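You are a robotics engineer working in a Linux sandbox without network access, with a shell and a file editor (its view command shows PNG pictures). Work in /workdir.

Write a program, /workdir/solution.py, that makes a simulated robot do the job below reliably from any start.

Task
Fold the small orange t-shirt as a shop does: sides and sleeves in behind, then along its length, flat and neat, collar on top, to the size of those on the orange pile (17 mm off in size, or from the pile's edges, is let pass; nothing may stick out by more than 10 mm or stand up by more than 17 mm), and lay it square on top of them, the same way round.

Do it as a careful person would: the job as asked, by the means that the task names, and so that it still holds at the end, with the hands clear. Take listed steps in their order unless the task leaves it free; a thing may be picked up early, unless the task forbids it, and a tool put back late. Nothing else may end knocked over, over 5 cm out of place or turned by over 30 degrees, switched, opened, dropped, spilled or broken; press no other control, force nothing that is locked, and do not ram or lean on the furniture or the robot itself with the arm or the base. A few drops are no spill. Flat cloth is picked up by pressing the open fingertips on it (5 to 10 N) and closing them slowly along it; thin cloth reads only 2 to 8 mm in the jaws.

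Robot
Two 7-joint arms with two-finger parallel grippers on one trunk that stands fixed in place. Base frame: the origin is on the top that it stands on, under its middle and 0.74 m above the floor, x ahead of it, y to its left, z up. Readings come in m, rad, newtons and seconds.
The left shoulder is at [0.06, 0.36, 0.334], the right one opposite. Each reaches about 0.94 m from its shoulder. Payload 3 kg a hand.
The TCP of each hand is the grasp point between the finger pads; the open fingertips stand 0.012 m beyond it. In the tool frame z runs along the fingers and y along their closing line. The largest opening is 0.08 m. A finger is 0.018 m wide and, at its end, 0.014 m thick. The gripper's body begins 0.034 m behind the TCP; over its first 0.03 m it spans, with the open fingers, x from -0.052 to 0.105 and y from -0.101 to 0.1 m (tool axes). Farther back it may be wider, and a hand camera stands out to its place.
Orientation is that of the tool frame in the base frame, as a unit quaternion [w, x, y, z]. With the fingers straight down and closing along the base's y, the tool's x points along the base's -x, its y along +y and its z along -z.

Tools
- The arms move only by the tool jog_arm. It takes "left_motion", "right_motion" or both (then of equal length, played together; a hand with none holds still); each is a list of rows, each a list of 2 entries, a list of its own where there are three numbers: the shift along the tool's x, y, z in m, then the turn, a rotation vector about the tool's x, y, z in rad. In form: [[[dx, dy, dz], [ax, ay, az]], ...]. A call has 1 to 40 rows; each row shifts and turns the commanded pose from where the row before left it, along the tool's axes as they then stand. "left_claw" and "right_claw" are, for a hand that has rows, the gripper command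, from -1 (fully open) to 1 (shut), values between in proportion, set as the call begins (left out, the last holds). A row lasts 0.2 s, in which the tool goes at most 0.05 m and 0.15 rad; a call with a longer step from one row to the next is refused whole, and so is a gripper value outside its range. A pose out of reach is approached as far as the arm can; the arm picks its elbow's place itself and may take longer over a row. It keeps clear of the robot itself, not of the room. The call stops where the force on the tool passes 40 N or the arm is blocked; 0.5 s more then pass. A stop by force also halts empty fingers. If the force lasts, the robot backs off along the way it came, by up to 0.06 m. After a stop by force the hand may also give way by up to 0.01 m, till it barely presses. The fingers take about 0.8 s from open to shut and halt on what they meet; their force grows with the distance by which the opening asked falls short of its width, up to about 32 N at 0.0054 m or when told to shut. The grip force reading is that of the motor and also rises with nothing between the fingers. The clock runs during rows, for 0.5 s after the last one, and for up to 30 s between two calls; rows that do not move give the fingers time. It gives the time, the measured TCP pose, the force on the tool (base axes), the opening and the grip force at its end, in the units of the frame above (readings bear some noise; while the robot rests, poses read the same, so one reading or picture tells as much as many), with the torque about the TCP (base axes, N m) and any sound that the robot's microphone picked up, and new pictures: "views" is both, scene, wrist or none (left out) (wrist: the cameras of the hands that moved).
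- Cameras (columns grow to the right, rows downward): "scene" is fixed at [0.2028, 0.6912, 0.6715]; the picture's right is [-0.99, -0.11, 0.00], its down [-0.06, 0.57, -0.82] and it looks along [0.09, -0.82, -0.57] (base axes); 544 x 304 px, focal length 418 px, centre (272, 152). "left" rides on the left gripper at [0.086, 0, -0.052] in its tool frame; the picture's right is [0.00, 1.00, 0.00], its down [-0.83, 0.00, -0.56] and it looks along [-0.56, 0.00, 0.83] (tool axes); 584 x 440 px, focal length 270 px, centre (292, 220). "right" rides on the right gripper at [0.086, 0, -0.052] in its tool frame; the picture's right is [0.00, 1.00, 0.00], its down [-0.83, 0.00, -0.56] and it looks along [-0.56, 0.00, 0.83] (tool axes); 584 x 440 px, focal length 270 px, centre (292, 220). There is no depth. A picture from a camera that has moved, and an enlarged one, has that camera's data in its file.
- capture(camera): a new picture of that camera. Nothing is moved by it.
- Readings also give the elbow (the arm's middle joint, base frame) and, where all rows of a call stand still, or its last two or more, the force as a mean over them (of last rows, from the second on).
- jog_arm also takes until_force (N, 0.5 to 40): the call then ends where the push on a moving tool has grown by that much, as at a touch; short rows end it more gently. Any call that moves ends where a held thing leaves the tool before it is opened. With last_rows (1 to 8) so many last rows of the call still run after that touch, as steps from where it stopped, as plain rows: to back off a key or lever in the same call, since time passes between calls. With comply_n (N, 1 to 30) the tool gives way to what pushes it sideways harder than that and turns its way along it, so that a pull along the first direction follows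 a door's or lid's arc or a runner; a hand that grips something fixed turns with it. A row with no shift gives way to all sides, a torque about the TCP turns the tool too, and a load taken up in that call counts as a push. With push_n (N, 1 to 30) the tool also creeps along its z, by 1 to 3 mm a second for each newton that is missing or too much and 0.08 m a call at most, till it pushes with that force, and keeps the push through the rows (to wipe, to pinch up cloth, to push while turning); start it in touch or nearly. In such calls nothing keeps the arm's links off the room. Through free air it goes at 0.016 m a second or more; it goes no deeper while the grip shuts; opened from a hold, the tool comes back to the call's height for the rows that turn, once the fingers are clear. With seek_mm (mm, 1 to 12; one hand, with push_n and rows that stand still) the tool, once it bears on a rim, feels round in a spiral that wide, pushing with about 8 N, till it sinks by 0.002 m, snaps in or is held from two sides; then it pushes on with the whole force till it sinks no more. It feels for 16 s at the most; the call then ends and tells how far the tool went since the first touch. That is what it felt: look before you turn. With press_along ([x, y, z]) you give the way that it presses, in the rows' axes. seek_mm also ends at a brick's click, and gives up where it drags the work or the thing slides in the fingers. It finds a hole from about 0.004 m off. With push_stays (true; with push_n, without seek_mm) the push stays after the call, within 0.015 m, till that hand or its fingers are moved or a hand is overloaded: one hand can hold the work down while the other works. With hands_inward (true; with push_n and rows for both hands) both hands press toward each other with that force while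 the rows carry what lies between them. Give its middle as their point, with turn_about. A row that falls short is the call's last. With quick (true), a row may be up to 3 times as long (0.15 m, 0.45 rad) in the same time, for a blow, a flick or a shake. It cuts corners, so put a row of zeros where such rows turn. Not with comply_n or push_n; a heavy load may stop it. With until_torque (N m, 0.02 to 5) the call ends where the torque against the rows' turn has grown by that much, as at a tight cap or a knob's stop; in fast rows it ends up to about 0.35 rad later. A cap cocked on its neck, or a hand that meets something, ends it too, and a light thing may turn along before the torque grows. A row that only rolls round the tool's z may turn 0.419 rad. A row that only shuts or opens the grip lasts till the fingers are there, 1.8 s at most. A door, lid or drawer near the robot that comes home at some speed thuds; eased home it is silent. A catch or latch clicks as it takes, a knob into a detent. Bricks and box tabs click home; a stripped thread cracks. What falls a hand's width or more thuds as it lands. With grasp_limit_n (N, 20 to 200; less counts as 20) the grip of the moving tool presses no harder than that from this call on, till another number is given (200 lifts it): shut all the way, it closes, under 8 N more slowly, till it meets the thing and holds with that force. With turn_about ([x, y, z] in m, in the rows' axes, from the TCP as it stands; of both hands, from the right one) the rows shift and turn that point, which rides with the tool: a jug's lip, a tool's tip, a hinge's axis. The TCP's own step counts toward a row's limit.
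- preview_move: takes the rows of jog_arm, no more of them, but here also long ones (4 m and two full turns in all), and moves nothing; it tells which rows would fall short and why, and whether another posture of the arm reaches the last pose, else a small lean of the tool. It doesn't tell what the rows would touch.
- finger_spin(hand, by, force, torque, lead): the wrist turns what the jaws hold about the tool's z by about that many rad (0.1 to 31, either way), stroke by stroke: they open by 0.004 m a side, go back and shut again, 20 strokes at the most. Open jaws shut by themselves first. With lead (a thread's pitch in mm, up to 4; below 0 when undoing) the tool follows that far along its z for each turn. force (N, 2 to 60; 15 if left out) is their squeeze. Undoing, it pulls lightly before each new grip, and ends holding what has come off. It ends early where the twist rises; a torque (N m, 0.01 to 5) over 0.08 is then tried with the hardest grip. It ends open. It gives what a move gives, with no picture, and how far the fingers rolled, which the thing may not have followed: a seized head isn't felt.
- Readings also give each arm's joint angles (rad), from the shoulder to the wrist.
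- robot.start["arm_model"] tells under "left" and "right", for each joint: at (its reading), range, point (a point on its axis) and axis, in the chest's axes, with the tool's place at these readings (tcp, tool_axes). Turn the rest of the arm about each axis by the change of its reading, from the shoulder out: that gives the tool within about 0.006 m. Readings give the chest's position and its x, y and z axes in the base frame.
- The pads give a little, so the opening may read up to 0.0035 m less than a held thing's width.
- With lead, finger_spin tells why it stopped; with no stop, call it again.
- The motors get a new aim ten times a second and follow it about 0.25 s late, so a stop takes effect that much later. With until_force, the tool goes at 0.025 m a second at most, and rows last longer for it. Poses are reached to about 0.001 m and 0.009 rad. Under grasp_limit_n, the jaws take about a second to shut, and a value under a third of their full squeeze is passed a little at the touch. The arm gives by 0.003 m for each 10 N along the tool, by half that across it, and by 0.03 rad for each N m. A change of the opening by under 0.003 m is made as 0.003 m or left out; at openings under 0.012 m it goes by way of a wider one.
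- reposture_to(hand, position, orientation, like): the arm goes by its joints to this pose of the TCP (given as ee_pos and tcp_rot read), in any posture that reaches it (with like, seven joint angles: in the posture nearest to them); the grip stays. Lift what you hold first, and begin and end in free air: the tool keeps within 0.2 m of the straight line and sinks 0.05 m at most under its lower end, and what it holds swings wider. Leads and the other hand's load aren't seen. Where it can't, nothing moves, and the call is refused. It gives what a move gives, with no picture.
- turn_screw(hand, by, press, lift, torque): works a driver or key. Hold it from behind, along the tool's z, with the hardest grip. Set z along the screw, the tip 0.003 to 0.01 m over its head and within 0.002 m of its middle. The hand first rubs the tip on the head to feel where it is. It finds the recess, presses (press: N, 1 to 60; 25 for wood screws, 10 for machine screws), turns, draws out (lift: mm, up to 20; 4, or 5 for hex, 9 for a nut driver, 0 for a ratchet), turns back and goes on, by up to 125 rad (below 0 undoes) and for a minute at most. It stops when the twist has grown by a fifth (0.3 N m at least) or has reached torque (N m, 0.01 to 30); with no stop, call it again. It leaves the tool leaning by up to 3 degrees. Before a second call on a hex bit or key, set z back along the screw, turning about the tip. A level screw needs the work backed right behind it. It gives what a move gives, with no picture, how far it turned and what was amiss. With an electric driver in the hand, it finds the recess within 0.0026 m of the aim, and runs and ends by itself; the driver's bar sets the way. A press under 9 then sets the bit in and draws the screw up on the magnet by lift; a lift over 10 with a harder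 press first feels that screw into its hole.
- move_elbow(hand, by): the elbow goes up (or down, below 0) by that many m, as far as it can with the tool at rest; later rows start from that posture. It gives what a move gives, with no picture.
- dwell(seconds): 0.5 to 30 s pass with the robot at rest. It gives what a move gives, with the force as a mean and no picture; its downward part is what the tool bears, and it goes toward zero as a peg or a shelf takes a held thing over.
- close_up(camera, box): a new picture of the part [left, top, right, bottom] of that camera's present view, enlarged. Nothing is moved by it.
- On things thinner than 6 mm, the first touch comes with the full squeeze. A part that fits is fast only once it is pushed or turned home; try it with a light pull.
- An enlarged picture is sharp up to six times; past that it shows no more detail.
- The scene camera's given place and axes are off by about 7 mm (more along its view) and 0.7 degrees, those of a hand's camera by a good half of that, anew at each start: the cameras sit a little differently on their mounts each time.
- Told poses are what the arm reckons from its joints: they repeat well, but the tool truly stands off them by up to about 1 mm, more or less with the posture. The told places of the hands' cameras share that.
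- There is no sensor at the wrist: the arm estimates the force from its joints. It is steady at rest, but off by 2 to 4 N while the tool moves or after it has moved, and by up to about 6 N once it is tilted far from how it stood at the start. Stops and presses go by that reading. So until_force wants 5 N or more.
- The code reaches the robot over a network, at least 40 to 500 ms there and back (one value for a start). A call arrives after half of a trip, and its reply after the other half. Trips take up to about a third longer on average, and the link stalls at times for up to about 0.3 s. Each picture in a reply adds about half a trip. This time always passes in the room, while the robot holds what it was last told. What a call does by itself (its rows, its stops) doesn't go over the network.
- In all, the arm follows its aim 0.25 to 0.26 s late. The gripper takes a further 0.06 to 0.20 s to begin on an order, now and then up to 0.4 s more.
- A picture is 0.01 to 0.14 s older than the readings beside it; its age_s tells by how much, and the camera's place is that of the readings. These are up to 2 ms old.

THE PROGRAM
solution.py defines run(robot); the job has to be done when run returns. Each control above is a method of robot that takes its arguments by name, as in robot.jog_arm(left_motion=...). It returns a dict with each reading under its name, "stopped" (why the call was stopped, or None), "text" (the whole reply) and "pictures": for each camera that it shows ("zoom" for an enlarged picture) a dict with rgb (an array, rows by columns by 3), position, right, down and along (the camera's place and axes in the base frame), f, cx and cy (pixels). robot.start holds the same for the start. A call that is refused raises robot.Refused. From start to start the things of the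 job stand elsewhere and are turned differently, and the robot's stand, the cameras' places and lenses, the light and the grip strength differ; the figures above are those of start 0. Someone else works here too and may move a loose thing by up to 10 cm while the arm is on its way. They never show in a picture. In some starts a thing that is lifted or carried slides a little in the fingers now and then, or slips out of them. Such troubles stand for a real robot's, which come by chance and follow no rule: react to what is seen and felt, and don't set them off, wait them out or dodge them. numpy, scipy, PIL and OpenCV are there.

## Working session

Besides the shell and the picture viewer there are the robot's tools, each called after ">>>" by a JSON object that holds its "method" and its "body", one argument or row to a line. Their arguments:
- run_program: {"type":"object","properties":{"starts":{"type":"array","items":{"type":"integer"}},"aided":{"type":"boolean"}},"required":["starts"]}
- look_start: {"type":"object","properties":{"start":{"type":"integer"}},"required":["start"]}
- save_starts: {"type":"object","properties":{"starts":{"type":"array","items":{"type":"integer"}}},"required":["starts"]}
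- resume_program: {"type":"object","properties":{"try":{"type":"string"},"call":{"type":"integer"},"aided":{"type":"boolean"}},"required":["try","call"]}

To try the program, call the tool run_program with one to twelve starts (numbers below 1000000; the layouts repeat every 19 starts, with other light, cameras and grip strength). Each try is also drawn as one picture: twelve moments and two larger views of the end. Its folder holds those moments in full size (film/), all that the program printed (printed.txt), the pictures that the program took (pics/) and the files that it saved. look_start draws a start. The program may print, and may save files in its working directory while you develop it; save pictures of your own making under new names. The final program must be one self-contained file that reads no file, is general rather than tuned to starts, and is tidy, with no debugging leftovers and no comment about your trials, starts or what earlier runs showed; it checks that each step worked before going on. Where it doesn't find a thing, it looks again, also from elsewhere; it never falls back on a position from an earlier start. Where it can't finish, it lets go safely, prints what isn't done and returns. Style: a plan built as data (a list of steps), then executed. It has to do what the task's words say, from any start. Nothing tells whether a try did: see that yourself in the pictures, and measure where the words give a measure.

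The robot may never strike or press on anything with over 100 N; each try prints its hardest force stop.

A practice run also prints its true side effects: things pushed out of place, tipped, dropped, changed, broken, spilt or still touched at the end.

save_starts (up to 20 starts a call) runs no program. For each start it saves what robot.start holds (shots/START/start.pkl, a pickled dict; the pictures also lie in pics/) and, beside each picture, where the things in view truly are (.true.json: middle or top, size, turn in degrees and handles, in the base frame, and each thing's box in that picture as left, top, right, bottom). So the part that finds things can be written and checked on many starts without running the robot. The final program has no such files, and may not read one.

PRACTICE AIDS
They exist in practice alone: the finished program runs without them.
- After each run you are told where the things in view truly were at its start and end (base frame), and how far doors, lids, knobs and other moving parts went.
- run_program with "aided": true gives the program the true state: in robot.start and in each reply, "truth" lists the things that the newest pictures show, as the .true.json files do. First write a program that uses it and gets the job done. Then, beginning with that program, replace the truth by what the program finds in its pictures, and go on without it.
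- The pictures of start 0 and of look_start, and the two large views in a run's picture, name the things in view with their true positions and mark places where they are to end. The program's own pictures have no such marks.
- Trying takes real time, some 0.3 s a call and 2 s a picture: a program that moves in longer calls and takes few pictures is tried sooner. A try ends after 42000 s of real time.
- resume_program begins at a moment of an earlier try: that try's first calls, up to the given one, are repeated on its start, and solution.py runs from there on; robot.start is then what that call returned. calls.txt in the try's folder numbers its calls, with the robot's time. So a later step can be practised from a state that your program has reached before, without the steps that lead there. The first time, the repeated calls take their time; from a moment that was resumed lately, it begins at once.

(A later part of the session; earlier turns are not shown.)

```bash
cd /workdir; ls; ls runs | tail -15; wc -l solution.py; diff solution.py /tmp/final_1.py && echo same; ls runs/059_start119 runs/059_start119/pics | head -80; cat runs/059_start119/printed.txt
```

```text
__pycache__
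dev
log.txt
mont.py
pics
runs
shots
solution.py
src
start0
tr.py
058_start113
058_start95
058_start99
059_start114
059_start115
059_start116
059_start117
059_start118
059_start119
059_start120
059_start121
059_start122
059_start123
059_start124
059_start125
1435 solution.py
same
runs/059_start119:
calls.txt
film
film.png
pics
printed.txt
solution.py

runs/059_start119/pics:
000_left.json
000_left.png
000_right.json
000_right.png
000_scene.json
000_scene.png
005_zoom.json
005_zoom.png
009_zoom.json
009_zoom.png
011_zoom.json
011_zoom.png
015_zoom.json
015_zoom.png
018_zoom.json
018_zoom.png
020_zoom.json
020_zoom.png
022_zoom.json
022_zoom.png
025_zoom.json
025_zoom.png
040_zoom.json
040_zoom.png
044_zoom.json
044_zoom.png
047_zoom.json
047_zoom.png
055_zoom.json
055_zoom.png
075_zoom.json
075_zoom.png
092_zoom.json
092_zoom.png
111_zoom.json
111_zoom.png
127_zoom.json
127_zoom.png
143_zoom.json
143_zoom.png
154_zoom.json
154_zoom.png
162_zoom.json
162_zoom.png
164_zoom.json
164_zoom.png
167_zoom.json
167_zoom.png
197_zoom.json
197_zoom.png
199_zoom.json
199_zoom.png
215_zoom.json
215_zoom.png
217_zoom.json
217_zoom.png
232_zoom.json
232_zoom.png
234_zoom.json
234_zoom.png
265_zoom.json
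265_zoom.png
267_zoom.json
267_zoom.png
298_zoom.json
298_zoom.png
300_zoom.json
300_zoom.png
331_zoom.json
331_zoom.png
333_zoom.json
Could not check that it lies square: the fingers did not get hold of the cloth.
Could not check that it lies square: a hand did not get to its place.
Could not check that it lies square: the fingers did not get hold of the cloth.
Could not check that it lies square: a hand did not get to its place.
Could not check that it lies square: the fingers did not get hold of the cloth.
Could not check that it lies square: a hand did not get to its place.
Could not check that it lies square: the fingers did not get hold of the cloth.
Could not check that it lies square: a hand did not get to its place.
Could not check that it lies square: the fingers did not get hold of the cloth.
Could not check that it lies square: a hand did not get to its place.
Could not check that it lies square: the fingers did not get hold of the cloth.
Could not check that it lies square: a hand did not get to its place.
Could not check that it lies square: the fingers did not get hold of the cloth.
Could not check that it lies square: a hand did not get to its place.
Could not check that it lies square: the fingers did not get hold of the cloth.
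Could not check that it lies square: a hand did not get to its place.
Could not check that it lies square: the fingers did not get hold of the cloth.
Could not check that it lies square: a hand did not get to its place.
Could not check that it lies square: the fingers did not get hold of the cloth.
Could not check that it lies square: a hand did not get to its place.
Could not check that it lies square: the fingers did not get hold of the cloth.
Could not check that it lies square: a hand did not get to its place.
Could not check that it lies square: the fingers did not get hold of the cloth.
Could not check that it lies square: a hand did not get to its place.
Could not check that it lies square: the fingers did not get hold of the cloth.
Could not check that it lies square: a hand did not get to its place.
Could not check that it lies square: the fingers did not get hold of the cloth.
Could not check that it lies square: a hand did not get to its place.
Could not check that it lies square: the fingers did not get hold of the cloth.
Could not check that it lies square: a hand did not get to its place.
Could not check that it lies square: the fingers did not get hold of the cloth.
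Could not check that it lies square: a hand did not get to its place.
Could not check that it lies square: the fingers did not get hold of the cloth.
Could not check that it lies square: a hand did not get to its place.
Not done: the shirt does not lie square on the pile.
```

```bash
cd /workdir; cat src/c_job.py
```

```text
# ---------------------------------------------------------------- the job

LENGTH = 0.425               # the flat shirt, from hem to collar
HALF_BODY = 0.155            # ... from its middle to a side seam
HALF_SPAN = 0.25             # ... and to the tip of a sleeve
SLEEVE_ALONG = 0.315         # from the hem to the tip of a sleeve
HEM_GRIP, SLEEVE_GRIP = 0.018, 0.315  # from the hem to the hands that hold one side
SHOULDER_IN = 0.184          # from the tip of a sleeve to where the side fold meets the shoulder
DIAGONAL = 0.52              # from the tip of a sleeve to the far corner of the hem
LEAST_HANG = 0.487           # of the shirt that is held by one of these
BITE = 0.027                 # of cloth from an edge that a pinch takes in
FOLD_BITE = 0.036            # ... and of the folded shirt, to get all its plies
FOLD_ROUND = 0.009           # by which a side fold bulges beyond its line
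HALF_HEM = 0.068             # from the folded shirt's middle to each of the hands that hold its hem
HALF_GRIP = 0.071            # ... and its fold
OVER_PILE = (11, 11)         # leans of the two hands above the pile
PILE_SIDES = 0.412           # length and width of a folded shirt together
PILE_X = (0.55, 0.59)        # where both hands reach the pile
SPREAD = 0.011               # by which the folded shirt widens while it hangs
BOARD_HALF = 0.115           # of the board under the pile, across
HIGHEST = 0.084              # of the shirt on the pile
TRAILING = 31                # the bearing in which the shirt is drawn out from the right hand
MOST_LAYINGS = 6             # of the spread shirt, before it is picked up anew
MOST_MISSES = 3              # pinches in vain, before a step is given up
MOST_SETBACKS = 40           # ... and steps in vain, before the job is
PATIENCE = 1800              # seconds after which a step is not tried again

HANGING = point(0.15, -0.28, 0.63)
PARKED = {LEFT: (point(0.62, 0.08, 0.32), facing(-30)),
          RIGHT: (point(0.03, -0.60, 0.30), facing(-20))}

Step = namedtuple("Step", "name action again_from")
Corner = namedtuple("Corner", "tip way angle is_cuff")
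Flat = namedtuple("Flat", "frame length hem_corner sleeve_tip fault")


class Job:
    """What is known of the table, and where the work is to be done on it."""

    def __init__(self, robot):
        self.rig = Rig(robot, table_angle=45.0)
        self.table_edge = None       # y of the open edge
        self.clear_to = None         # x up to which the table is needed
        self.site = None             # hem's middle of the flat shirt, toward the collar
        self.strip_site = None       # the same once both sides are folded
        self.pile = None
        self.pushed = 0.0            # how far the board is from its own place
        self.lead = None             # the corner to pick up next if no sleeve's end shows
        self.by_cuff = False         # whether the shirt was picked up by a sleeve's end that showed
        self.hang = None             # from the right hand down to the shirt's lowest corner
        self.drawing_yaw = None      # of that hand, for this corner to trail
        self.drawings = 0            # how often the shirt has been drawn out by the present hold
        self.flat = None             # the shirt as last seen flat
        self.layings = 0             # how often it has been laid along the first fold
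        self.packet = None           # fold's middle of the folded shirt, toward the collar
        self.on_pile = False
        self.tidyings = 0            # how often it has been tidied there
        self.neat = False            # whether it was seen to lie square there

    def choose_sites(self, table_end):
        """Work as near the open edge as may be, where both arms have room, and leave room for the pile."""
        self.clear_to = min(0.58, table_end - 0.18)
        edge, end = max(self.table_edge, -0.39), self.clear_to
        sleeve = Frame(point(end - 0.405, edge + 0.022), 171)
        self.site = Frame(sleeve.at(-SLEEVE_ALONG, HALF_SPAN), sleeve.angle)
        self.strip_site = Frame(point(end - 0.11, edge + 0.10), 180)

    @property
    def half_strip(self):
        """From the shirt's middle to where its sides are folded."""
        return (self.pile.width - SPREAD) / 2

    def park(self, *hands):
        for hand in hands:
            if np.linalg.norm(self.rig.position(hand) - PARKED[hand][0]) > 0.01:
                self.rig.travel(hand, *PARKED[hand])

    def on_table(self, place, margin=0.04):
        return point(place[0], max(place[1], self.table_edge + margin), place[2])

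    def see_shirt(self, hand, centre, half, height, yaw, slant=0.0, z=0.006):
        """Look for the shirt at a place; where it isn't seen, once more from higher up."""
        try:
            return find_shirt(self.rig.look(hand, centre, half, height, yaw, slant), self.pile, centre, z)
        except Setback:
            return find_shirt(self.rig.look(hand, centre, 0.45, 0.5, yaw, slant), self.pile, centre, z)

    def see_pile(self):
        """Find the pile anew from straight above it, widening the view if it has gone."""
        for half, height in ((0.2, 0.34), (0.4, 0.5), (0.2, 0.34)):
            frame = self.pile.frame
            found = find_pile(self.rig.look(LEFT, frame.origin, half, height, frame.angle - 90), frame.angle)
            if found is not None:
                self.pile = found
                if span(found.frame.origin - frame.origin) < 0.04:
                    return found
        raise Setback("the pile is not in view")


def survey(job):
    """Find the mat, the table's edge and the pile, and choose where to fold."""
    rig = job.rig
    rig.shift({hand: [0 * UP] for hand in HANDS}, opening=0.08)
    job.park(RIGHT)
    for centre in (point(0.40, -0.18), point(0.55, -0.12), point(0.45, -0.28)):
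        picture = rig.look(LEFT, centre, 0.6, 0.55, -90)
        job.pile = find_pile(picture)
        if job.pile is not None:
            break
    else:
        raise Setback("the pile is not in view")
    angle, job.table_edge, table_end = find_mat(picture)
    if abs(angle) > 2:
        rig.axes = turn(UP, angle) @ rig.axes
        raise Setback("the table stands turned")
    job.choose_sites(table_end)
    job.park(LEFT)


def align_cameras(job):
    """Find how far each hand's camera is off its told place: turned about, it shows the table shifted."""
    rig = job.rig
    for hand, centre, yaws in ((LEFT, point(0.36, -0.26), (-135, 45)), (RIGHT, point(0.3, -0.2), (100, -80))):
        pictures, rotations = zip(*[(rig.look(hand, centre, 0.3, 0.3, yaw), rig.rotation(hand)) for yaw in yaws])
        error = np.linalg.lstsq((rotations[0] - rotations[1])[:2], shift_between(*pictures), rcond=None)[0]
        if np.linalg.norm(error) > 0.014:
            raise Setback("the shirt moved between two pictures")
        rig.camera_error[hand] += error
        job.park(LEFT)


def near_side(pile):
    """The x of the pile's nearest corner."""
    return min(pile.frame.at(end * pile.length / 2, -pile.width / 2)[0] for end in (-1, 1))


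def find_heap(job):
    return job.see_shirt(RIGHT, point(0.24, -0.2), 0.45, 0.52, 0)


def bring_into_reach(job):
    """If the shirt lies at the robot's foot, press on it and slide it out onto the mat."""
    rig, goal = job.rig, point(min(0.255, near_side(job.pile) - 0.12), -0.14)
    middle = find_heap(job).middle
    if middle[0] < min(goal[0] - 0.02, 0.2):
        lead = 0.03 * heading(bearing(goal - middle))
        rig.travel(RIGHT, level(middle + lead, 0.16), facing(bearing(lead)))
        rig.move({RIGHT: [(level(middle + lead, 0.07), None)]})
        rig.move({RIGHT: [(level(middle + lead, 0.025), None)]}, step=0.005, until_force=8)
        rig.press([RIGHT], 6)
        rig.move({RIGHT: [(level(goal + lead, rig.position(RIGHT)[2]), None)]}, step=0.015, push_n=6)
        rig.shift({RIGHT: [0.12 * UP]})


def can_pinch(job, points):
    """Which of these places the right hand gets to, clear of the edge, the robot and the pile."""
    def beyond(place, distance):
        return np.linalg.norm(points[..., :2] - place[:2], axis=-1) > distance

    shoulder = job.rig.shoulder(RIGHT)
    return ((points[..., 1] > job.table_edge + 0.012) & beyond(point(0, 0), 0.17)
            & beyond(shoulder, 0.295) & ~beyond(shoulder, 0.73) & beyond(job.pile.frame.origin, 0.19))


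def choose_corner(job, shirt):
    """The tip of a sleeve if one shows; else the corner last noted, or the one farthest out."""
    allowed = can_pinch(job, shirt.points)
    if not allowed.any():
        raise Setback("the shirt lies out of reach")
    for tip, way, side in shirt.cuffs():
        if can_pinch(job, tip):
            return Corner(tip, heading(bearing(way) - 20 * side), 90, True)
    if job.lead is not None:
        near = allowed & (np.linalg.norm(shirt.points - job.lead.tip[:2], axis=1) < 0.035)
        if near.any():
            return job.lead._replace(tip=shirt.tip(job.lead.way, near)[0])
    offsets = shirt.points[allowed] - shirt.middle[:2]
    tip, way = shirt.tip(heading(bearing(max(offsets, key=span))), allowed)
    return Corner(tip, way, shirt.angle_at(tip), False)


def pick_up(job):
    """Lift the shirt by one corner with the right hand."""
    rig = job.rig
    shirt = find_heap(job)
    centre = point(min(shirt.middle[0], 0.3), shirt.middle[1])
    size = np.abs(shirt.points - centre[:2]).max()
    shirt = job.see_shirt(RIGHT, centre, 1.2 * size + 0.07, min(0.2 + 1.2 * size, 0.52), 0, z=0.003)
    job.lead = tip, way, _, job.by_cuff = choose_corner(job, shirt)
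    yaw = max(closing_yaw(way, -15), -82)
    rig.travel(RIGHT, level(tip, 0.12), facing(yaw))
    rig.pinch_corner(RIGHT, tip, way, yaw)
    job.lead, job.drawings = None, 0
    inward = 0.05 * heading(bearing(shirt.middle - tip))
    rig.move({RIGHT: [(level(tip, 0.04), facing(yaw)), (level(tip + inward, 0.08), facing(yaw))]})
    rig.travel(RIGHT, level(shirt.middle, 0.35), facing(yaw))


def hang_up(job):
    job.park(LEFT)
    job.rig.travel(RIGHT, HANGING, facing(yaw_of(job.rig.rotation(RIGHT))))


def measure_pile(job):
    """Measure the pile from straight above; its size tells how far the camera is off along its view."""
    rig, pile = job.rig, job.see_pile()
    scale = PILE_SIDES / (pile.length + pile.width)
    if not 0.9 < scale < 1.1:
        raise Setback("the pile is not seen whole")
    rig.camera_error[LEFT] += rig.rotation(LEFT).T @ UP * (scale - 1) * (pile.picture.position[2] - PILE_RIM)
    job.pile = pile._replace(length=scale * pile.length, width=scale * pile.width)


def push_board(job, distance):
    """Slide the board with the pile away from the robot, or toward it, by its edge."""
    rig, start = job.rig, job.pile.frame
    way = np.sign(distance) * start.across
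    yaw, lean, z, play = (bearing(-way), 33, 0.017, 0.034) if job.on_pile else (start.angle + 90, 8, 0.0155, 0.031)
    rotation = leaning(facing(yaw), -way, lean)
    begin = start.origin - (BOARD_HALF + 0.04) * way + z * UP
    hand, near = LEFT, rig.reaches(LEFT, begin + 0.14 * UP, rotation) and rig.reaches(LEFT, begin, rotation)
    if distance < 0 and not near:
        begin, play = begin + 0.014 * way + 0.038 * start.along, play - 0.014
    if distance > 0 and not near and job.on_pile:
        hand = RIGHT
        job.park(LEFT)
    if distance < 0:
        rig.travel(hand, level(start.origin, 0.2), rotation)
        rig.move({hand: [(begin + 0.12 * UP, None), (begin + 0.06 * UP, None)]})
    else:
        rig.travel(hand, begin + 0.14 * UP, rotation)
        rig.move({hand: [(begin + 0.06 * UP, rotation)]})
    if rig.move({hand: [(begin, None)]}, step=0.005, until_force=12):
        rig.shift({hand: [0.12 * UP]})
        raise Setback("the fingers met something beside the board")
    rig.move({hand: [(begin + (play + abs(distance)) * way, None)]}, step=0.012)
    rig.shift({hand: [-0.02 * way, -0.03 * way + 0.15 * UP]})
    if hand == RIGHT:
        job.park(RIGHT)
    job.pile = job.pile._replace(frame=Frame(start.origin + abs(distance) * way, start.angle))
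    job.pushed += (job.see_pile().frame.origin - start.origin) @ start.across


def room_lacking(job):
    """How far the board must slide for the hands to clear the pile at the hem."""
    return (job.clear_to - near_side(job.pile)) / job.pile.frame.across[0]


def make_room(job):
    if room_lacking(job) > 0.005:
        push_board(job, room_lacking(job) + 0.005)
    if room_lacking(job) > 0.015:
        raise Setback("the pile is still in the way")
    job.park(LEFT)


def see_hanging(job):
    """Find the shirt's lowest corner, and how the hand must be turned for it to trail."""
    rig, hand = job.rig, job.rig.position(RIGHT)
    pictures = [rig.picture(LEFT, level(hand, 0.13) + 0.33 * heading(side), facing(side + 180, 56),
                            box=[150, 160, 434, 440]) for side in (20, -25)]
    rig.check_grips()
    lowest = find_lowest(pictures, hand)
    yaw = yaw_of(rig.rotation(RIGHT)) + TRAILING - bearing(lowest - hand) + (0, 40)[job.drawings]
    job.hang, job.drawing_yaw = hand[2] - lowest[2], np.clip(wrap(yaw - 105) + 105, -75, 195)
    job.park(LEFT)


def draw_out(job):
    """Lower the hanging shirt on a shallow path, so that its lowest corner trails behind."""
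    rig, hand, touch = job.rig, facing(job.drawing_yaw), point(0.38, -0.19)
    start, end = (touch + min(job.hang / (DIAGONAL - 0.02), 1) * (place - touch)
                  for place in (point(0.54, -0.09, 0.6), job.on_table(point(0.1, -0.35, 0.19))))
    rig.travel(RIGHT, HANGING, hand)
    rig.move({RIGHT: [(start, hand)]}, calm=True, rest=2)
    rig.move({RIGHT: [(level(start + ahead * (end - start), start[2] + down * (end - start)[2]), hand)
                      for ahead, down in ((0.25, 0.1), (0.5, 0.3), (0.75, 0.6), (1, 1))]})
    job.drawings += 1


def see_corner(job, hand, guess, toward, yaw):
    """The outermost corner of the cloth toward a bearing."""
    shirt = job.see_shirt(hand, guess, 0.2, 0.3, yaw, slant=18)
    tip, way = shirt.tip(heading(toward), shirt.points[:, 0] < max(job.clear_to, shirt.middle[0]))
    if tip[1] < job.table_edge + 0.012:
        raise Setback("the corner hangs over the table's edge")
    way = heading(toward + np.clip(wrap(bearing(way) - toward), -35, 35))
    return Corner(tip, way, shirt.angle_at(tip), any(span(tip - cuff.tip) < 0.03 for cuff in shirt.cuffs()))


def take_hem_corner(job):
    """Pinch the trailing corner. Where that is a sleeve's end, the shirt is to be picked up by it instead."""
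    corner = see_corner(job, LEFT, point(0.4, -0.17), TRAILING, -59)
    gap = span(corner.tip - job.rig.position(RIGHT))
    if job.hang > LEAST_HANG and (corner.angle > 135 or gap < 0.32) and job.drawings == 1:
        return hang_up
    if gap < 0.27 or corner.is_cuff and not (job.by_cuff and job.hang > LEAST_HANG):
        job.lead = corner
        raise Setback("the right hand does not hold a sleeve's end")
    job.rig.pinch_corner(LEFT, corner.tip, corner.way, closing_yaw(corner.way, -59))
< truncated lines 303-440 >
...          (90, (-0.2, 0.34, 0), (-0.2, 0.3, 0)),
            (90, (-0.3, 0.45, 0), (-0.3, 0.41, 0)),
            (90, (-0.47, 0.45, 0), (-0.47, 0.41, 0))]
    sweep = [(90, (-0.47, 0.43, 0), (-0.47, 0.39, 0)),
             (90, (-0.40, 0.39, 0), (-0.41, 0.35, 0)),
             (70, (-0.255, 0.29, 0), (-0.28, 0.26, 8)),
             (50, (-0.115, 0.185, 0), (-0.15, 0.16, 18)),
             (40, (-0.025, 0.115, 0), (-0.06, 0.085, 22)),
             (30, (0.008, 0.082, 0), (-0.018, 0.05, 22)),
             (25, (0.013, 0.05, 0), (-0.004, 0.034, 22)),
             (90, (-0.007, 0.045, 3), (-0.004, 0.03, 22)),
             (160, (-0.05, 0.033, 6), (-0.009, 0.024, 22), 0.39),
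             (180, (-0.06, 0.024, 8), (-0.012, 0.022, 22), 0.388)]
    rig.follow([station(*row) for row in lift], step=0.04, rest=4)
    rig.follow([station(*row) for row in sweep], step=0.03)
    rig.release({LEFT: -0.02 * site.across, RIGHT: 0.012 * site.along})
    job.layings += 1


def take_free_side(job):
    """Check that the shirt lies flat and face down, and pinch the hem's corner and the sleeve of the other side."""
    see_flat(job)
    if job.flat.fault:
        return take_shoulder
    pinch_side(job)


def fold_second_side(job):
    """Draw the shirt to the table's edge by the held side, then fold that side over."""
    rig, site = job.rig, job.strip_site
    upright, paths = facing(site.angle - 180), {}
    for hand, along, lean, height, tuck in ((LEFT, HEM_GRIP, 15, 0.028, 0.012), (RIGHT, SLEEVE_GRIP, 30, 0.04, -0.005)):
        across = job.flat.frame.local(rig.position(hand))[1]
        line = job.half_strip - FOLD_ROUND - tuck
        radius = -across - (BITE - 0.007) - line
        paths[hand] = [(level(rig.position(hand), 0.025), None), (site.at(along, -line - radius, 0.025), upright)]
        for part in np.linspace(0, 1, 7)[1:]:
            z = 0.02 + 0.8 * radius * np.sin(np.pi * part) + (height - 0.02) * part
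            paths[hand].append((site.at(along, -line - radius * np.cos(np.pi * part), z),
                                leaning(upright, site.across, lean * part)))
    rig.move(paths, step=0.028)
    rig.release({LEFT: 0.022 * site.across, RIGHT: 0.032 * site.across})


def read_strip(shirt, guess, length):
    """Frame (at the end nearer the pile), length and width of the shirt with both sides in."""
    begin, _ = shirt.ends(guess, 0.04)
    left, right = (shirt.edge(guess, side, begin + 0.03, begin + length - 0.05) for side in (-1, 1))
    slope, offset = (left.slope + right.slope) / 2, (left.offset + right.offset) / 2
    frame = Frame(guess.at(begin, offset + slope * begin), guess.angle - np.degrees(np.arctan(slope)))
    begin, end = shirt.ends(frame, 0.06)
    width = right.offset - left.offset + (right.slope - left.slope) * length / 2
    return Frame(frame.at(begin, 0), frame.angle), end - begin, width


def fold_hem_up(job):
    """With both hands, fold the hem over toward the collar to the length of the pile."""
    rig = job.rig
    job.park(RIGHT)
    shirt = job.see_shirt(LEFT, job.strip_site.at(0.2, 0), 0.26, 0.42, -90, z=0.01)
    frame, length, width = read_strip(shirt, job.strip_site, LENGTH)
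    if not -0.025 < width - 2 * job.half_strip < 0.02:
        raise Setback(f"the sides are folded to a width of {width:.3f} m")
    rig.approach(abreast(frame, 0.012, 0.13, 0.11, -6))
    # The left hand stays upright here: leaning toward its own shoulder would straighten its wrist.
    rig.pinch(abreast(frame, 0.012, 0.002, HALF_HEM, -6, (0, 12)), opening=0.048)
    drawn, end = Frame(frame.at(-0.08, 0), frame.angle), length - 0.034
    arc = [abreast(drawn.turned(1), end / 2 * (1 - np.cos(np.pi * part)),
                   0.028 + 0.12 * np.sin(np.pi * part) + 0.014 * part, HALF_HEM, leans=(8 * part, 12 + 4 * part))
           for part in np.linspace(0, 1, 9)[1:]]
    rig.follow([abreast(place, 0.012, 0.032, HALF_HEM, leans=(0, 12)) for place in (frame, drawn)] + arc, step=0.032)
    rig.release({hand: 0.035 * frame.along for hand in HANDS})
    job.packet = Frame(drawn.at(length / 2, 0), frame.angle)
    job.park(RIGHT)


def see_packet(job, yaw):
    """Frame (at its fold) of the folded shirt on the mat."""
    shirt = job.see_shirt(LEFT, job.packet.at(0.11, 0), 0.19, 0.32, yaw, z=0.015)
    frame, length, width = read_strip(shirt, job.packet, job.pile.length)
    if not -0.035 < length - job.pile.length < 0.02 or not -0.04 < width - job.pile.width < 0.02:
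        raise Setback(f"the folded shirt measures {length:.3f} by {width:.3f} m")
    return frame


def turn_packet(job):
    """Press the spread fingers on the folded shirt and turn it, so that its fold points as the pile's collars do."""
    rig, frame, half = job.rig, see_packet(job, -90), 0.071
    start, goal = Frame(frame.at(0.098, 0), frame.angle - 90), Frame(point(0.275, -0.22), 186)
    rig.approach(abreast(start, 0, 0.115, 0.11))
    rig.follow([abreast(start, 0, z, half) for z in (0.075, 0.037)], step=0.02)
    rig.press(HANDS, 6)
    heights = {hand: rig.position(hand)[2] for hand in HANDS}
    stations = [abreast(start.toward(goal, part), 0, 0, half) for part in np.linspace(0, 1, 13)[1:]]
    rig.follow([{hand: (level(place, heights[hand]), rotation) for hand, (place, rotation) in poses.items()}
                for poses in stations], step=0.015, push_n=6)
    rig.shift({LEFT: [0.04 * UP, 0.1 * UP], RIGHT: [0.04 * UP, 0.1 * UP - 0.07 * goal.across]})
    job.packet = Frame(goal.turned(90).at(-0.098, 0), 270)
    job.park(RIGHT)


def fetch_board(job):
    """Bring the pile to where both hands reach it, as near its own place as may be."""
    for _ in range(3):
        frame = job.see_pile().frame
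        goal = np.clip(frame.origin[0] - job.pushed * frame.across[0], *PILE_X)
        if abs(frame.origin[0] - goal) < 0.02:
            return
        push_board(job, (goal - frame.origin[0]) / frame.across[0])
    raise Setback("the pile did not come within reach")


def take_fold(job):
    """Pinch the fold near both its ends."""
    rig, frame = job.rig, see_packet(job, 0).turned(180)
    opening = FOLD_BITE + 0.012
    rig.approach(abreast(frame, 0, 0.14, HALF_GRIP + 0.03, 7))
    rig.pinch(abreast(frame, opening / 2 - FOLD_BITE, 0.006, HALF_GRIP, 7), opening, 7, rows=6, enough=0.004)
    job.packet = frame.turned(180)


def lay_on_pile(job):
    """Hang the shirt by its fold and sweep it onto the pile, collar first, so that it turns face up."""
    rig, frame, pile = job.rig, job.packet.turned(180), job.pile.frame
    end = FOLD_BITE + 0.009 - job.pile.length / 2
    lift = [(0.025, 0.07), (0.06, 0.14), (0.11, 0.21), (0.13, 0.26)]
    sweep = [(0.216, 0.263), (0.173, 0.239), (0.111, 0.2), (0.058, 0.152), (0.02, 0.114), (0.0, 0.09)]
    rig.follow([abreast(frame, -back, z, HALF_GRIP) for back, z in lift]
               + [abreast(Frame(frame.at(-0.1, 0.07), frame.angle), 0, 0.3, HALF_GRIP, leans=(4, 4)),
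                  abreast(pile, end + sweep[0][0], 0.305, HALF_GRIP, leans=OVER_PILE)], step=0.035, rest=4)
    job.on_pile, job.tidyings = True, 0
    rig.follow([abreast(pile, end + ahead, z, HALF_GRIP, leans=OVER_PILE) for ahead, z in sweep], step=0.02)
    rig.release({hand: -(FOLD_BITE + 0.007) * pile.along for hand in HANDS}, opening=0.034)


def pat_flat(job):
    """Press the shirt down along both its sides, where it has the most plies."""
    rig, pile = job.rig, job.pile.frame
    for along in (-0.054, -0.024, 0.04):
        stations = [abreast(pile, along, z, HALF_HEM, leans=OVER_PILE) for z in (0.125, 0.086)]
        rig.follow(stations, step=0.02, opening=0.05)
        rig.press(HANDS, 7, rows=7)
        rig.shift({hand: [0.04 * UP] for hand in HANDS}, step=0.02)
    rig.rise(HANDS)
    rig.shift({RIGHT: [point(-0.15, -0.1)]})
    job.park(RIGHT)


def see_laid(job):
    frame = job.pile.frame
    pictures = [job.rig.look(LEFT, frame.at(0, 0.045 * side), 0.26, 0.36, frame.angle - 90) for side in (-1, 1)]
    return find_laid(pictures, job.pile)


def tuck_in(job, side, along):
    """Push what sticks out at one side of the pile in with the flanks of the fingers."""
    rig, frame = job.rig, job.pile.frame
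    hand, other = (LEFT, RIGHT)[::side]
    out = side * frame.across
    end = frame.at(np.clip(along, -0.07, 0.07), side * (job.pile.width / 2 + 0.009), PILE_TOP + 0.002)
    job.park(other)
    rig.travel(hand, end + 0.045 * out + 0.1 * UP, facing(bearing(-out)))
    rig.move({hand: [(end + 0.045 * out, None)]}, opening=0.03)
    rig.move({hand: [(end, None)]}, step=0.01)
    rig.shift({hand: [0.02 * out, 0.02 * out + 0.12 * UP]})
    rig.shift({hand: [0 * UP]}, opening=0.08)
    job.park(RIGHT)


def pat_down(job, summit):
    """Press what stands up flat with the fingertips."""
    rig = job.rig
    rig.travel(LEFT, summit + 0.1 * UP, facing(job.pile.frame.angle - 180))
    rig.move({LEFT: [(summit + 0.03 * UP, None), (summit, None)]}, step=0.02, opening=0.02)
    rig.press([LEFT], 7, rows=7)
    rig.shift({LEFT: [0.12 * UP]}, step=0.02)
    rig.shift({LEFT: [0 * UP]}, opening=0.08)


def take_off(job):
    """Lift the shirt off the pile again with the right hand."""
    rig, place = job.rig, job.pile.frame.at(0.07, -0.06, 0.075)
    rotation = facing(bearing(place - rig.shoulder(RIGHT)))
    job.park(LEFT)
    rig.shift({LEFT: [point(0.16, 0.02)]})
    rig.travel(RIGHT, place + 0.1 * UP, rotation)
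    rig.pinch({RIGHT: (place, rotation)})
    rig.move({RIGHT: [(level(place, 0.22), rotation), (level(place - point(0.14, 0.12), 0.55), rotation)]})
    job.on_pile, job.by_cuff, job.drawings = False, False, 0


def check_pile(job):
    """Compare the shirt with the pile under it and tidy it; where that won't do, it is to be folded anew."""
    if not job.on_pile:
        return pick_up
    laid = see_laid(job)
    overhangs = np.array([laid.ends, [overhang for _, overhang in laid.sides]])
    square = -0.017 < overhangs.min() and overhangs.max() < 0.014
    job.neat = laid.face_up and square and np.abs(overhangs.sum(1)).max() < 0.017
    bulges = [(side, along) for side, (along, overhang) in zip((-1, 1), laid.sides) if overhang > 0.008]
    if laid.face_up and job.tidyings < 2 and (bulges or laid.summit[2] > HIGHEST):
        job.tidyings += 1
        for side, along in bulges:
            tuck_in(job, side, along)
        if not bulges:
            pat_down(job, laid.summit)
        return check_pile
    if not job.neat and job.rig.now["time_s"] < PATIENCE - 600:
        take_off(job)
        return hang_up


def return_board(job):
    for _ in range(3):
        if abs(job.pushed) < 0.038:
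            break
        job.see_pile()
        push_board(job, -job.pushed)
    if abs(job.pushed) > 0.045:
        raise Setback("the board is not back in its place")
    job.park(LEFT)


PLAN = [
    Step("find the mat and the pile", survey, survey),
    Step("align the hands' cameras", align_cameras, align_cameras),
    Step("bring the shirt within reach", bring_into_reach, bring_into_reach),
    Step("pick it up by a sleeve", pick_up, bring_into_reach),
    Step("hang it up", hang_up, pick_up),
    Step("measure the pile", measure_pile, pick_up),
    Step("slide the pile out of the way", make_room, pick_up),
    Step("find its lowest corner", see_hanging, pick_up),
    Step("draw the shirt out", draw_out, pick_up),
    Step("take the corner of its hem", take_hem_corner, pick_up),
    Step("lay it down doubled", lay_doubled, pick_up),
    Step("take the other sleeve", take_other_sleeve, pick_up),
    Step("lay it flat and fold one side in", lay_flat, pick_up),
    Step("take it by the hem and the shoulder", take_shoulder, pick_up),
    Step("lay it face down with that side folded in", lay_folded, pick_up),
    Step("take the other side", take_free_side, pick_up),
    Step("fold the other side in", fold_second_side, pick_up),
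    Step("fold it along its length", fold_hem_up, pick_up),
    Step("turn the folded shirt", turn_packet, pick_up),
    Step("bring the pile within reach", fetch_board, fetch_board),
    Step("take the folded shirt by its fold", take_fold, pick_up),
    Step("lay it on the pile", lay_on_pile, check_pile),
    Step("pat it flat", pat_flat, check_pile),
    Step("check that it lies square", check_pile, check_pile),
    Step("slide the pile back", return_board, return_board),
]


def withdraw(job, hand):
    """Open a hand, raise it and take it out of the way, as far as each of these can be done."""
    rig = job.rig
    rig.holding.discard(hand)
    with suppress(Setback):
        rig.reopen([hand], max(rig.now[hand + "_grip_width"], 0.036))
    with suppress(Setback):
        rig.shift({hand: [max(0.2 - rig.position(hand)[2], 0) * UP]})
    with suppress(Setback):
        rig.shift({hand: [0 * UP]}, opening=0.08)
    with suppress(Setback):
        job.park(hand)


def let_go(job):
    """Put down whatever is held in the middle of the table and take the hands away."""
    rig = job.rig
    spots = {LEFT: point(0.42, -0.1, 0.05), RIGHT: point(0.13, -0.26, 0.05)}
    side_by_side = len(rig.holding) == 2 and span(rig.position(LEFT) - rig.position(RIGHT)) < 0.2
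    for hand in HANDS:
        if hand not in rig.holding or side_by_side and hand == LEFT:
            withdraw(job, hand)
    held = sorted(rig.holding)
    if held:
        job.on_pile = False
        try:
            rig.move({hand: [(level(spots[hand], max(rig.position(hand)[2], 0.2)), None), (spots[hand], None)]
                      for hand in held})
        except Setback:
            with suppress(Setback):
                rig.approach({hand: (level(spots[hand], 0.12), facing(0)) for hand in sorted(rig.holding)})
        with suppress(Setback):
            rig.release({hand: 0 * UP for hand in held}, opening=0.05)
    for hand in held:
        withdraw(job, hand)


def give_up(job, steps):
    let_go(job)
    try:
        return_board(job)
        steps = [step for step in steps if step.action is not return_board]
    except Setback:
        let_go(job)
    print("Not done:", "; ".join(step.name for step in steps))


def run(robot):
    job = Job(robot)
    actions = [step.action for step in PLAN]
    index, misses, setbacks = 0, 0, 0
    while index < len(PLAN):
        step = PLAN[index]
        try:
            back_to, misses = step.action(job), 0
        except Setback as setback:
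            print(f"Could not {step.name}: {setback}.")
            back_to, misses, setbacks = step.action, misses + 1, setbacks + 1
            if misses == MOST_MISSES or not isinstance(setback, Miss):
                let_go(job)
                back_to, misses = step.again_from, 0
            if setbacks > MOST_SETBACKS or job.rig.now["time_s"] > PATIENCE:
                return give_up(job, PLAN[index:])
        index = index + 1 if back_to is None else actions.index(back_to)
    print("The shirt lies folded on the pile." if job.neat else "Not done: the shirt does not lie square on the pile.")
```

```bash
cd /workdir; sed -n 300,445p src/c_job.py
```

```text
        job.lead = corner
        raise Setback("the right hand does not hold a sleeve's end")
    job.rig.pinch_corner(LEFT, corner.tip, corner.way, closing_yaw(corner.way, -59))


def lay_doubled(job):
    """Stretch the diagonal and lay the shirt down doubled, with a free sleeve trailing."""
    rig, line, way = job.rig, heading(-82), heading(8)
    gap = min(np.linalg.norm(rig.position(LEFT) - rig.position(RIGHT)), 0.37)
    start, twist = point(0.21, -0.07, 0.38), closing_yaw(line, max(job.drawing_yaw, 0)) + 10
    turned = {LEFT: facing(-12), RIGHT: facing(twist - 10)}
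    rig.follow([{LEFT: (place, facing(yaw)), RIGHT: (place + gap * heading(toward), facing(yaw + twist))}
                for place, yaw, toward in ((point(0.42, -0.08, 0.24), -50, -140), (point(0.36, -0.06, 0.36), -30, -115),
                                           (start, -10, -82))])
    for hand in HANDS:
        rig.raise_elbow(hand)
    rig.move({RIGHT: [(start + 0.45 * line, None)]}, step=0.005, until_force=6)
    gap = span(rig.position(RIGHT) - rig.position(LEFT)) - 0.015
    path = [level(start + ahead * way, z) for ahead, z in ((0.0, 0.33), (0.06, 0.29), (0.17, 0.2))]
    rig.move({LEFT: [(place, turned[LEFT]) for place in path + [point(0.47, -0.06, 0.12)]],
              RIGHT: [(place + gap * line, turned[RIGHT]) for place in path]
              + [(point(0.46, -0.44, 0.12), turned[RIGHT])]}, step=0.035)
    rig.move({RIGHT: [(job.on_table(point(0.44, -0.42, 0.045)), None)]}, step=0.035)
    rig.release({RIGHT: 0.005 * line}, opening=0.04)
    rig.raise_elbow(LEFT)


def take_other_sleeve(job):
    """Pinch the trailing sleeve. Where the left hand holds something else, the shirt is to be picked up by it anew."""
    corner = see_corner(job, RIGHT, point(0.25, -0.16), 151, 40)
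    gap = span(corner.tip - job.rig.position(LEFT))
    if gap < 0.2 or job.hang < LEAST_HANG - 0.012 * (corner.is_cuff and gap > 0.24):
        job.lead = corner
        raise Setback("the left hand does not hold the hem's corner")
    job.rig.pinch_corner(RIGHT, corner.tip, corner.way, closing_yaw(corner.way, 40))
    job.layings = 0


def lay_flat(job):
    """Hang the shirt by one side, lay it out and fold that side over in the same sweep."""
    rig, site = job.rig, job.site
    upright = facing(site.angle - 180)
    grips = {LEFT: (HEM_GRIP, HALF_BODY - BITE), RIGHT: (SLEEVE_GRIP, HALF_SPAN - BITE)}
    drop = HALF_SPAN - HALF_BODY
    # Turning the sleeve keeps the collar from curling under.
    twists = {LEFT: 0, RIGHT: 55}
    # Way left to its place in the spread shirt, height, lean and part of the turn of the hand that has the sleeve.
    sweep = [(0.343, 0.515, 0, 1), (0.583, 0.505, 0, 1), (0.583, 0.465, 0, 1), (0.458, 0.425, 0, 1),
             (0.253, 0.31, 10, 1), (0.115, 0.215, 24, 0.4)]
    stations = [{hand: (site.at(grips[hand][0], grips[hand][1] - short + lower * min(short / 0.25, 1), z - lower),
                        leaning(facing(site.angle - 180 + part * twists[hand]), -site.across, lean * (hand == RIGHT)))
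                 for hand, lower in ((LEFT, drop), (RIGHT, 0.0))} for short, z, lean, part in sweep]
    # Place across the shirt, height and lean of the left hand and of the right while they fold.
    hem_end, sleeve_end = (2 * job.half_strip - 2 * FOLD_ROUND - grips[hand][1] for hand in HANDS)
    fold = [((0.095, 0.085, 0), (0.137, 0.175, 28)), ((0.10, 0.05, 0), (0.115, 0.135, 26)),
            ((0.08, 0.045, 3), (0.035, 0.11, 18)), ((hem_end + 0.01, 0.033, 6), (sleeve_end + 0.03, 0.065, 15)),
            ((hem_end, 0.024, 8), (sleeve_end, 0.028, 15))]
    stations += [{hand: (site.at(grips[hand][0], across, z), leaning(upright, -site.across, lean))
                  for hand, (across, z, lean) in zip(HANDS, row)} for row in fold]
    rise = {hand: (level(0.7 * rig.position(hand) + 0.3 * stations[0][hand][0], 0.18), None) for hand in HANDS}
    rig.follow([rise] + stations[:2], rest=1)
    rig.follow(stations[2:], step=0.032)
    rig.release({hand: -0.02 * site.across for hand in HANDS})
    job.layings += 1


def read_flat(job, shirt):
    """Measure the shirt that lies with one side folded; `fault` tells what is wrong with it."""
    site = job.site
    hem, _ = shirt.ends(site, 0.05)
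    fold = shirt.edge(site, 1, hem + 0.04, hem + 0.32)
    frame = Frame(site.at(hem, fold.offset + fold.slope * hem - job.half_strip),
                  site.angle - np.degrees(np.arctan(fold.slope)))
    hem, top = shirt.ends(frame, 0.06)
    frame = Frame(frame.at(hem, 0), frame.angle)
    seam = shirt.edge(frame, -1, 0.05, 0.18)
    corner = np.array(frame.local(shirt.tip(heading(frame.angle + 135))[0]))
    sleeve = np.array(frame.local(shirt.tip(heading(frame.angle + 70))[0]))
    along, across = frame.local(shirt.view.points)
    chest = (along > 0.13) & (along < 0.31) & (np.abs(across + 0.01) < 0.06)
    faults = {
        "it lies face up": shirt.view.print_share(chest) > 0.006,
        "its length is off": not -0.015 < top - hem - LENGTH < 0.03,
        "the fold is crooked": fold.wobble > 0.012 or not -0.13 < seam.slope < 0.2,
        "the fold is off its line": not -0.033 < seam.offset + 0.12 * seam.slope + HALF_BODY < 0.022,
        "the hem's corner is tucked in": span(corner - (0.0, seam.offset)) > 0.04,
        "the sleeve is not spread": span(sleeve - (SLEEVE_ALONG, seam.offset + 0.3 * seam.slope - 0.1)) > 0.05}
    return Flat(frame, top - hem, corner, sleeve, ", ".join(fault for fault, found in faults.items() if found))


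def see_flat(job):
    job.park(RIGHT)
    shirt = job.see_shirt(LEFT, job.site.at(0.2, -0.06), 0.3, 0.48, -90)
    job.flat = flat = read_flat(job, shirt)
    hem, sleeve = flat.frame.at(*flat.hem_corner), flat.frame.at(*flat.sleeve_tip)
    if not 0.22 < span(sleeve - hem) < 0.39 or min(hem[1], sleeve[1]) < job.table_edge - 0.025:
        raise Setback("the shirt has not opened out")
    if flat.fault and job.layings >= MOST_LAYINGS:
        raise Setback(flat.fault)
    return shirt


def pinch_side(job, shoulder=None):
    """Pinch the free side at the hem's corner (left hand) and at the sleeve's tip or the shoulder (right hand)."""
    frame, _, hem_corner, sleeve_tip, _ = job.flat
    place, yaw = (frame.at(*sleeve_tip + (-0.006, 0.008)), 180) if shoulder is None else (shoulder, 0)
    grips = {LEFT: (job.on_table(frame.at(*hem_corner + (HEM_GRIP, 0.007)), 0.008), facing(frame.angle + 180)),
             RIGHT: (job.on_table(place, 0.008), facing(frame.angle + yaw))}
    job.rig.approach({hand: (place + 0.12 * UP, rotation) for hand, (place, rotation) in grips.items()})
    job.rig.pinch(grips)


def take_shoulder(job):
    """Pinch the hem's corner, and the shoulder where the free side is to be folded.

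    Where the collar has turned in, the shirt is taken by the sleeve instead and laid flat once more.
    """
    shirt = see_flat(job)
    frame, length, _, sleeve_tip, fault = job.flat
    if not fault:
        return take_free_side
    if length < LENGTH - 0.027:
        pinch_side(job)
        return lay_flat
    pinch_side(job, shirt.round_from(frame.at(*sleeve_tip), -SHOULDER_IN) - 0.014 * frame.along)


def lay_folded(job):
    """Hang the shirt taut by that side and lay it on its other face, with the side folded on top."""
    rig, site, edge = job.rig, job.site, job.half_strip
    # The thinner the left hand's pinch, the less of the hem it has taken in, and the farther it has to go.
    slack = np.clip(22 * (0.0033 - rig.now[LEFT + "_grip_width"]), -0.012, 0.02)

    def station(slope, hem, shoulder, along=0.392):
        """By the hem's slope and each hand's place across the fold's line, its height and its lean."""
        hands = (LEFT, HEM_GRIP, -180, hem + slack * heading(slope)), (RIGHT, along, 0, shoulder)
        return {hand: (site.at(along, edge + across, z), leaning(facing(site.angle + yaw), -site.across, lean))
                for hand, along, yaw, (across, z, lean) in hands}

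    lift = [(90, (-0.22, 0.14, 0), (-0.2, 0.12, 0), 0.375),
            (90, (-0.2, 0.34, 0), (-0.2, 0.3, 0)),
            (90, (-0.3, 0.45, 0), (-0.3, 0.41, 0)),
            (90, (-0.47, 0.45, 0), (-0.47, 0.41, 0))]
    sweep = [(90, (-0.47, 0.43, 0), (-0.47, 0.39, 0)),
             (90, (-0.40, 0.39, 0), (-0.41, 0.35, 0)),
             (70, (-0.255, 0.29, 0), (-0.28, 0.26, 8)),
```

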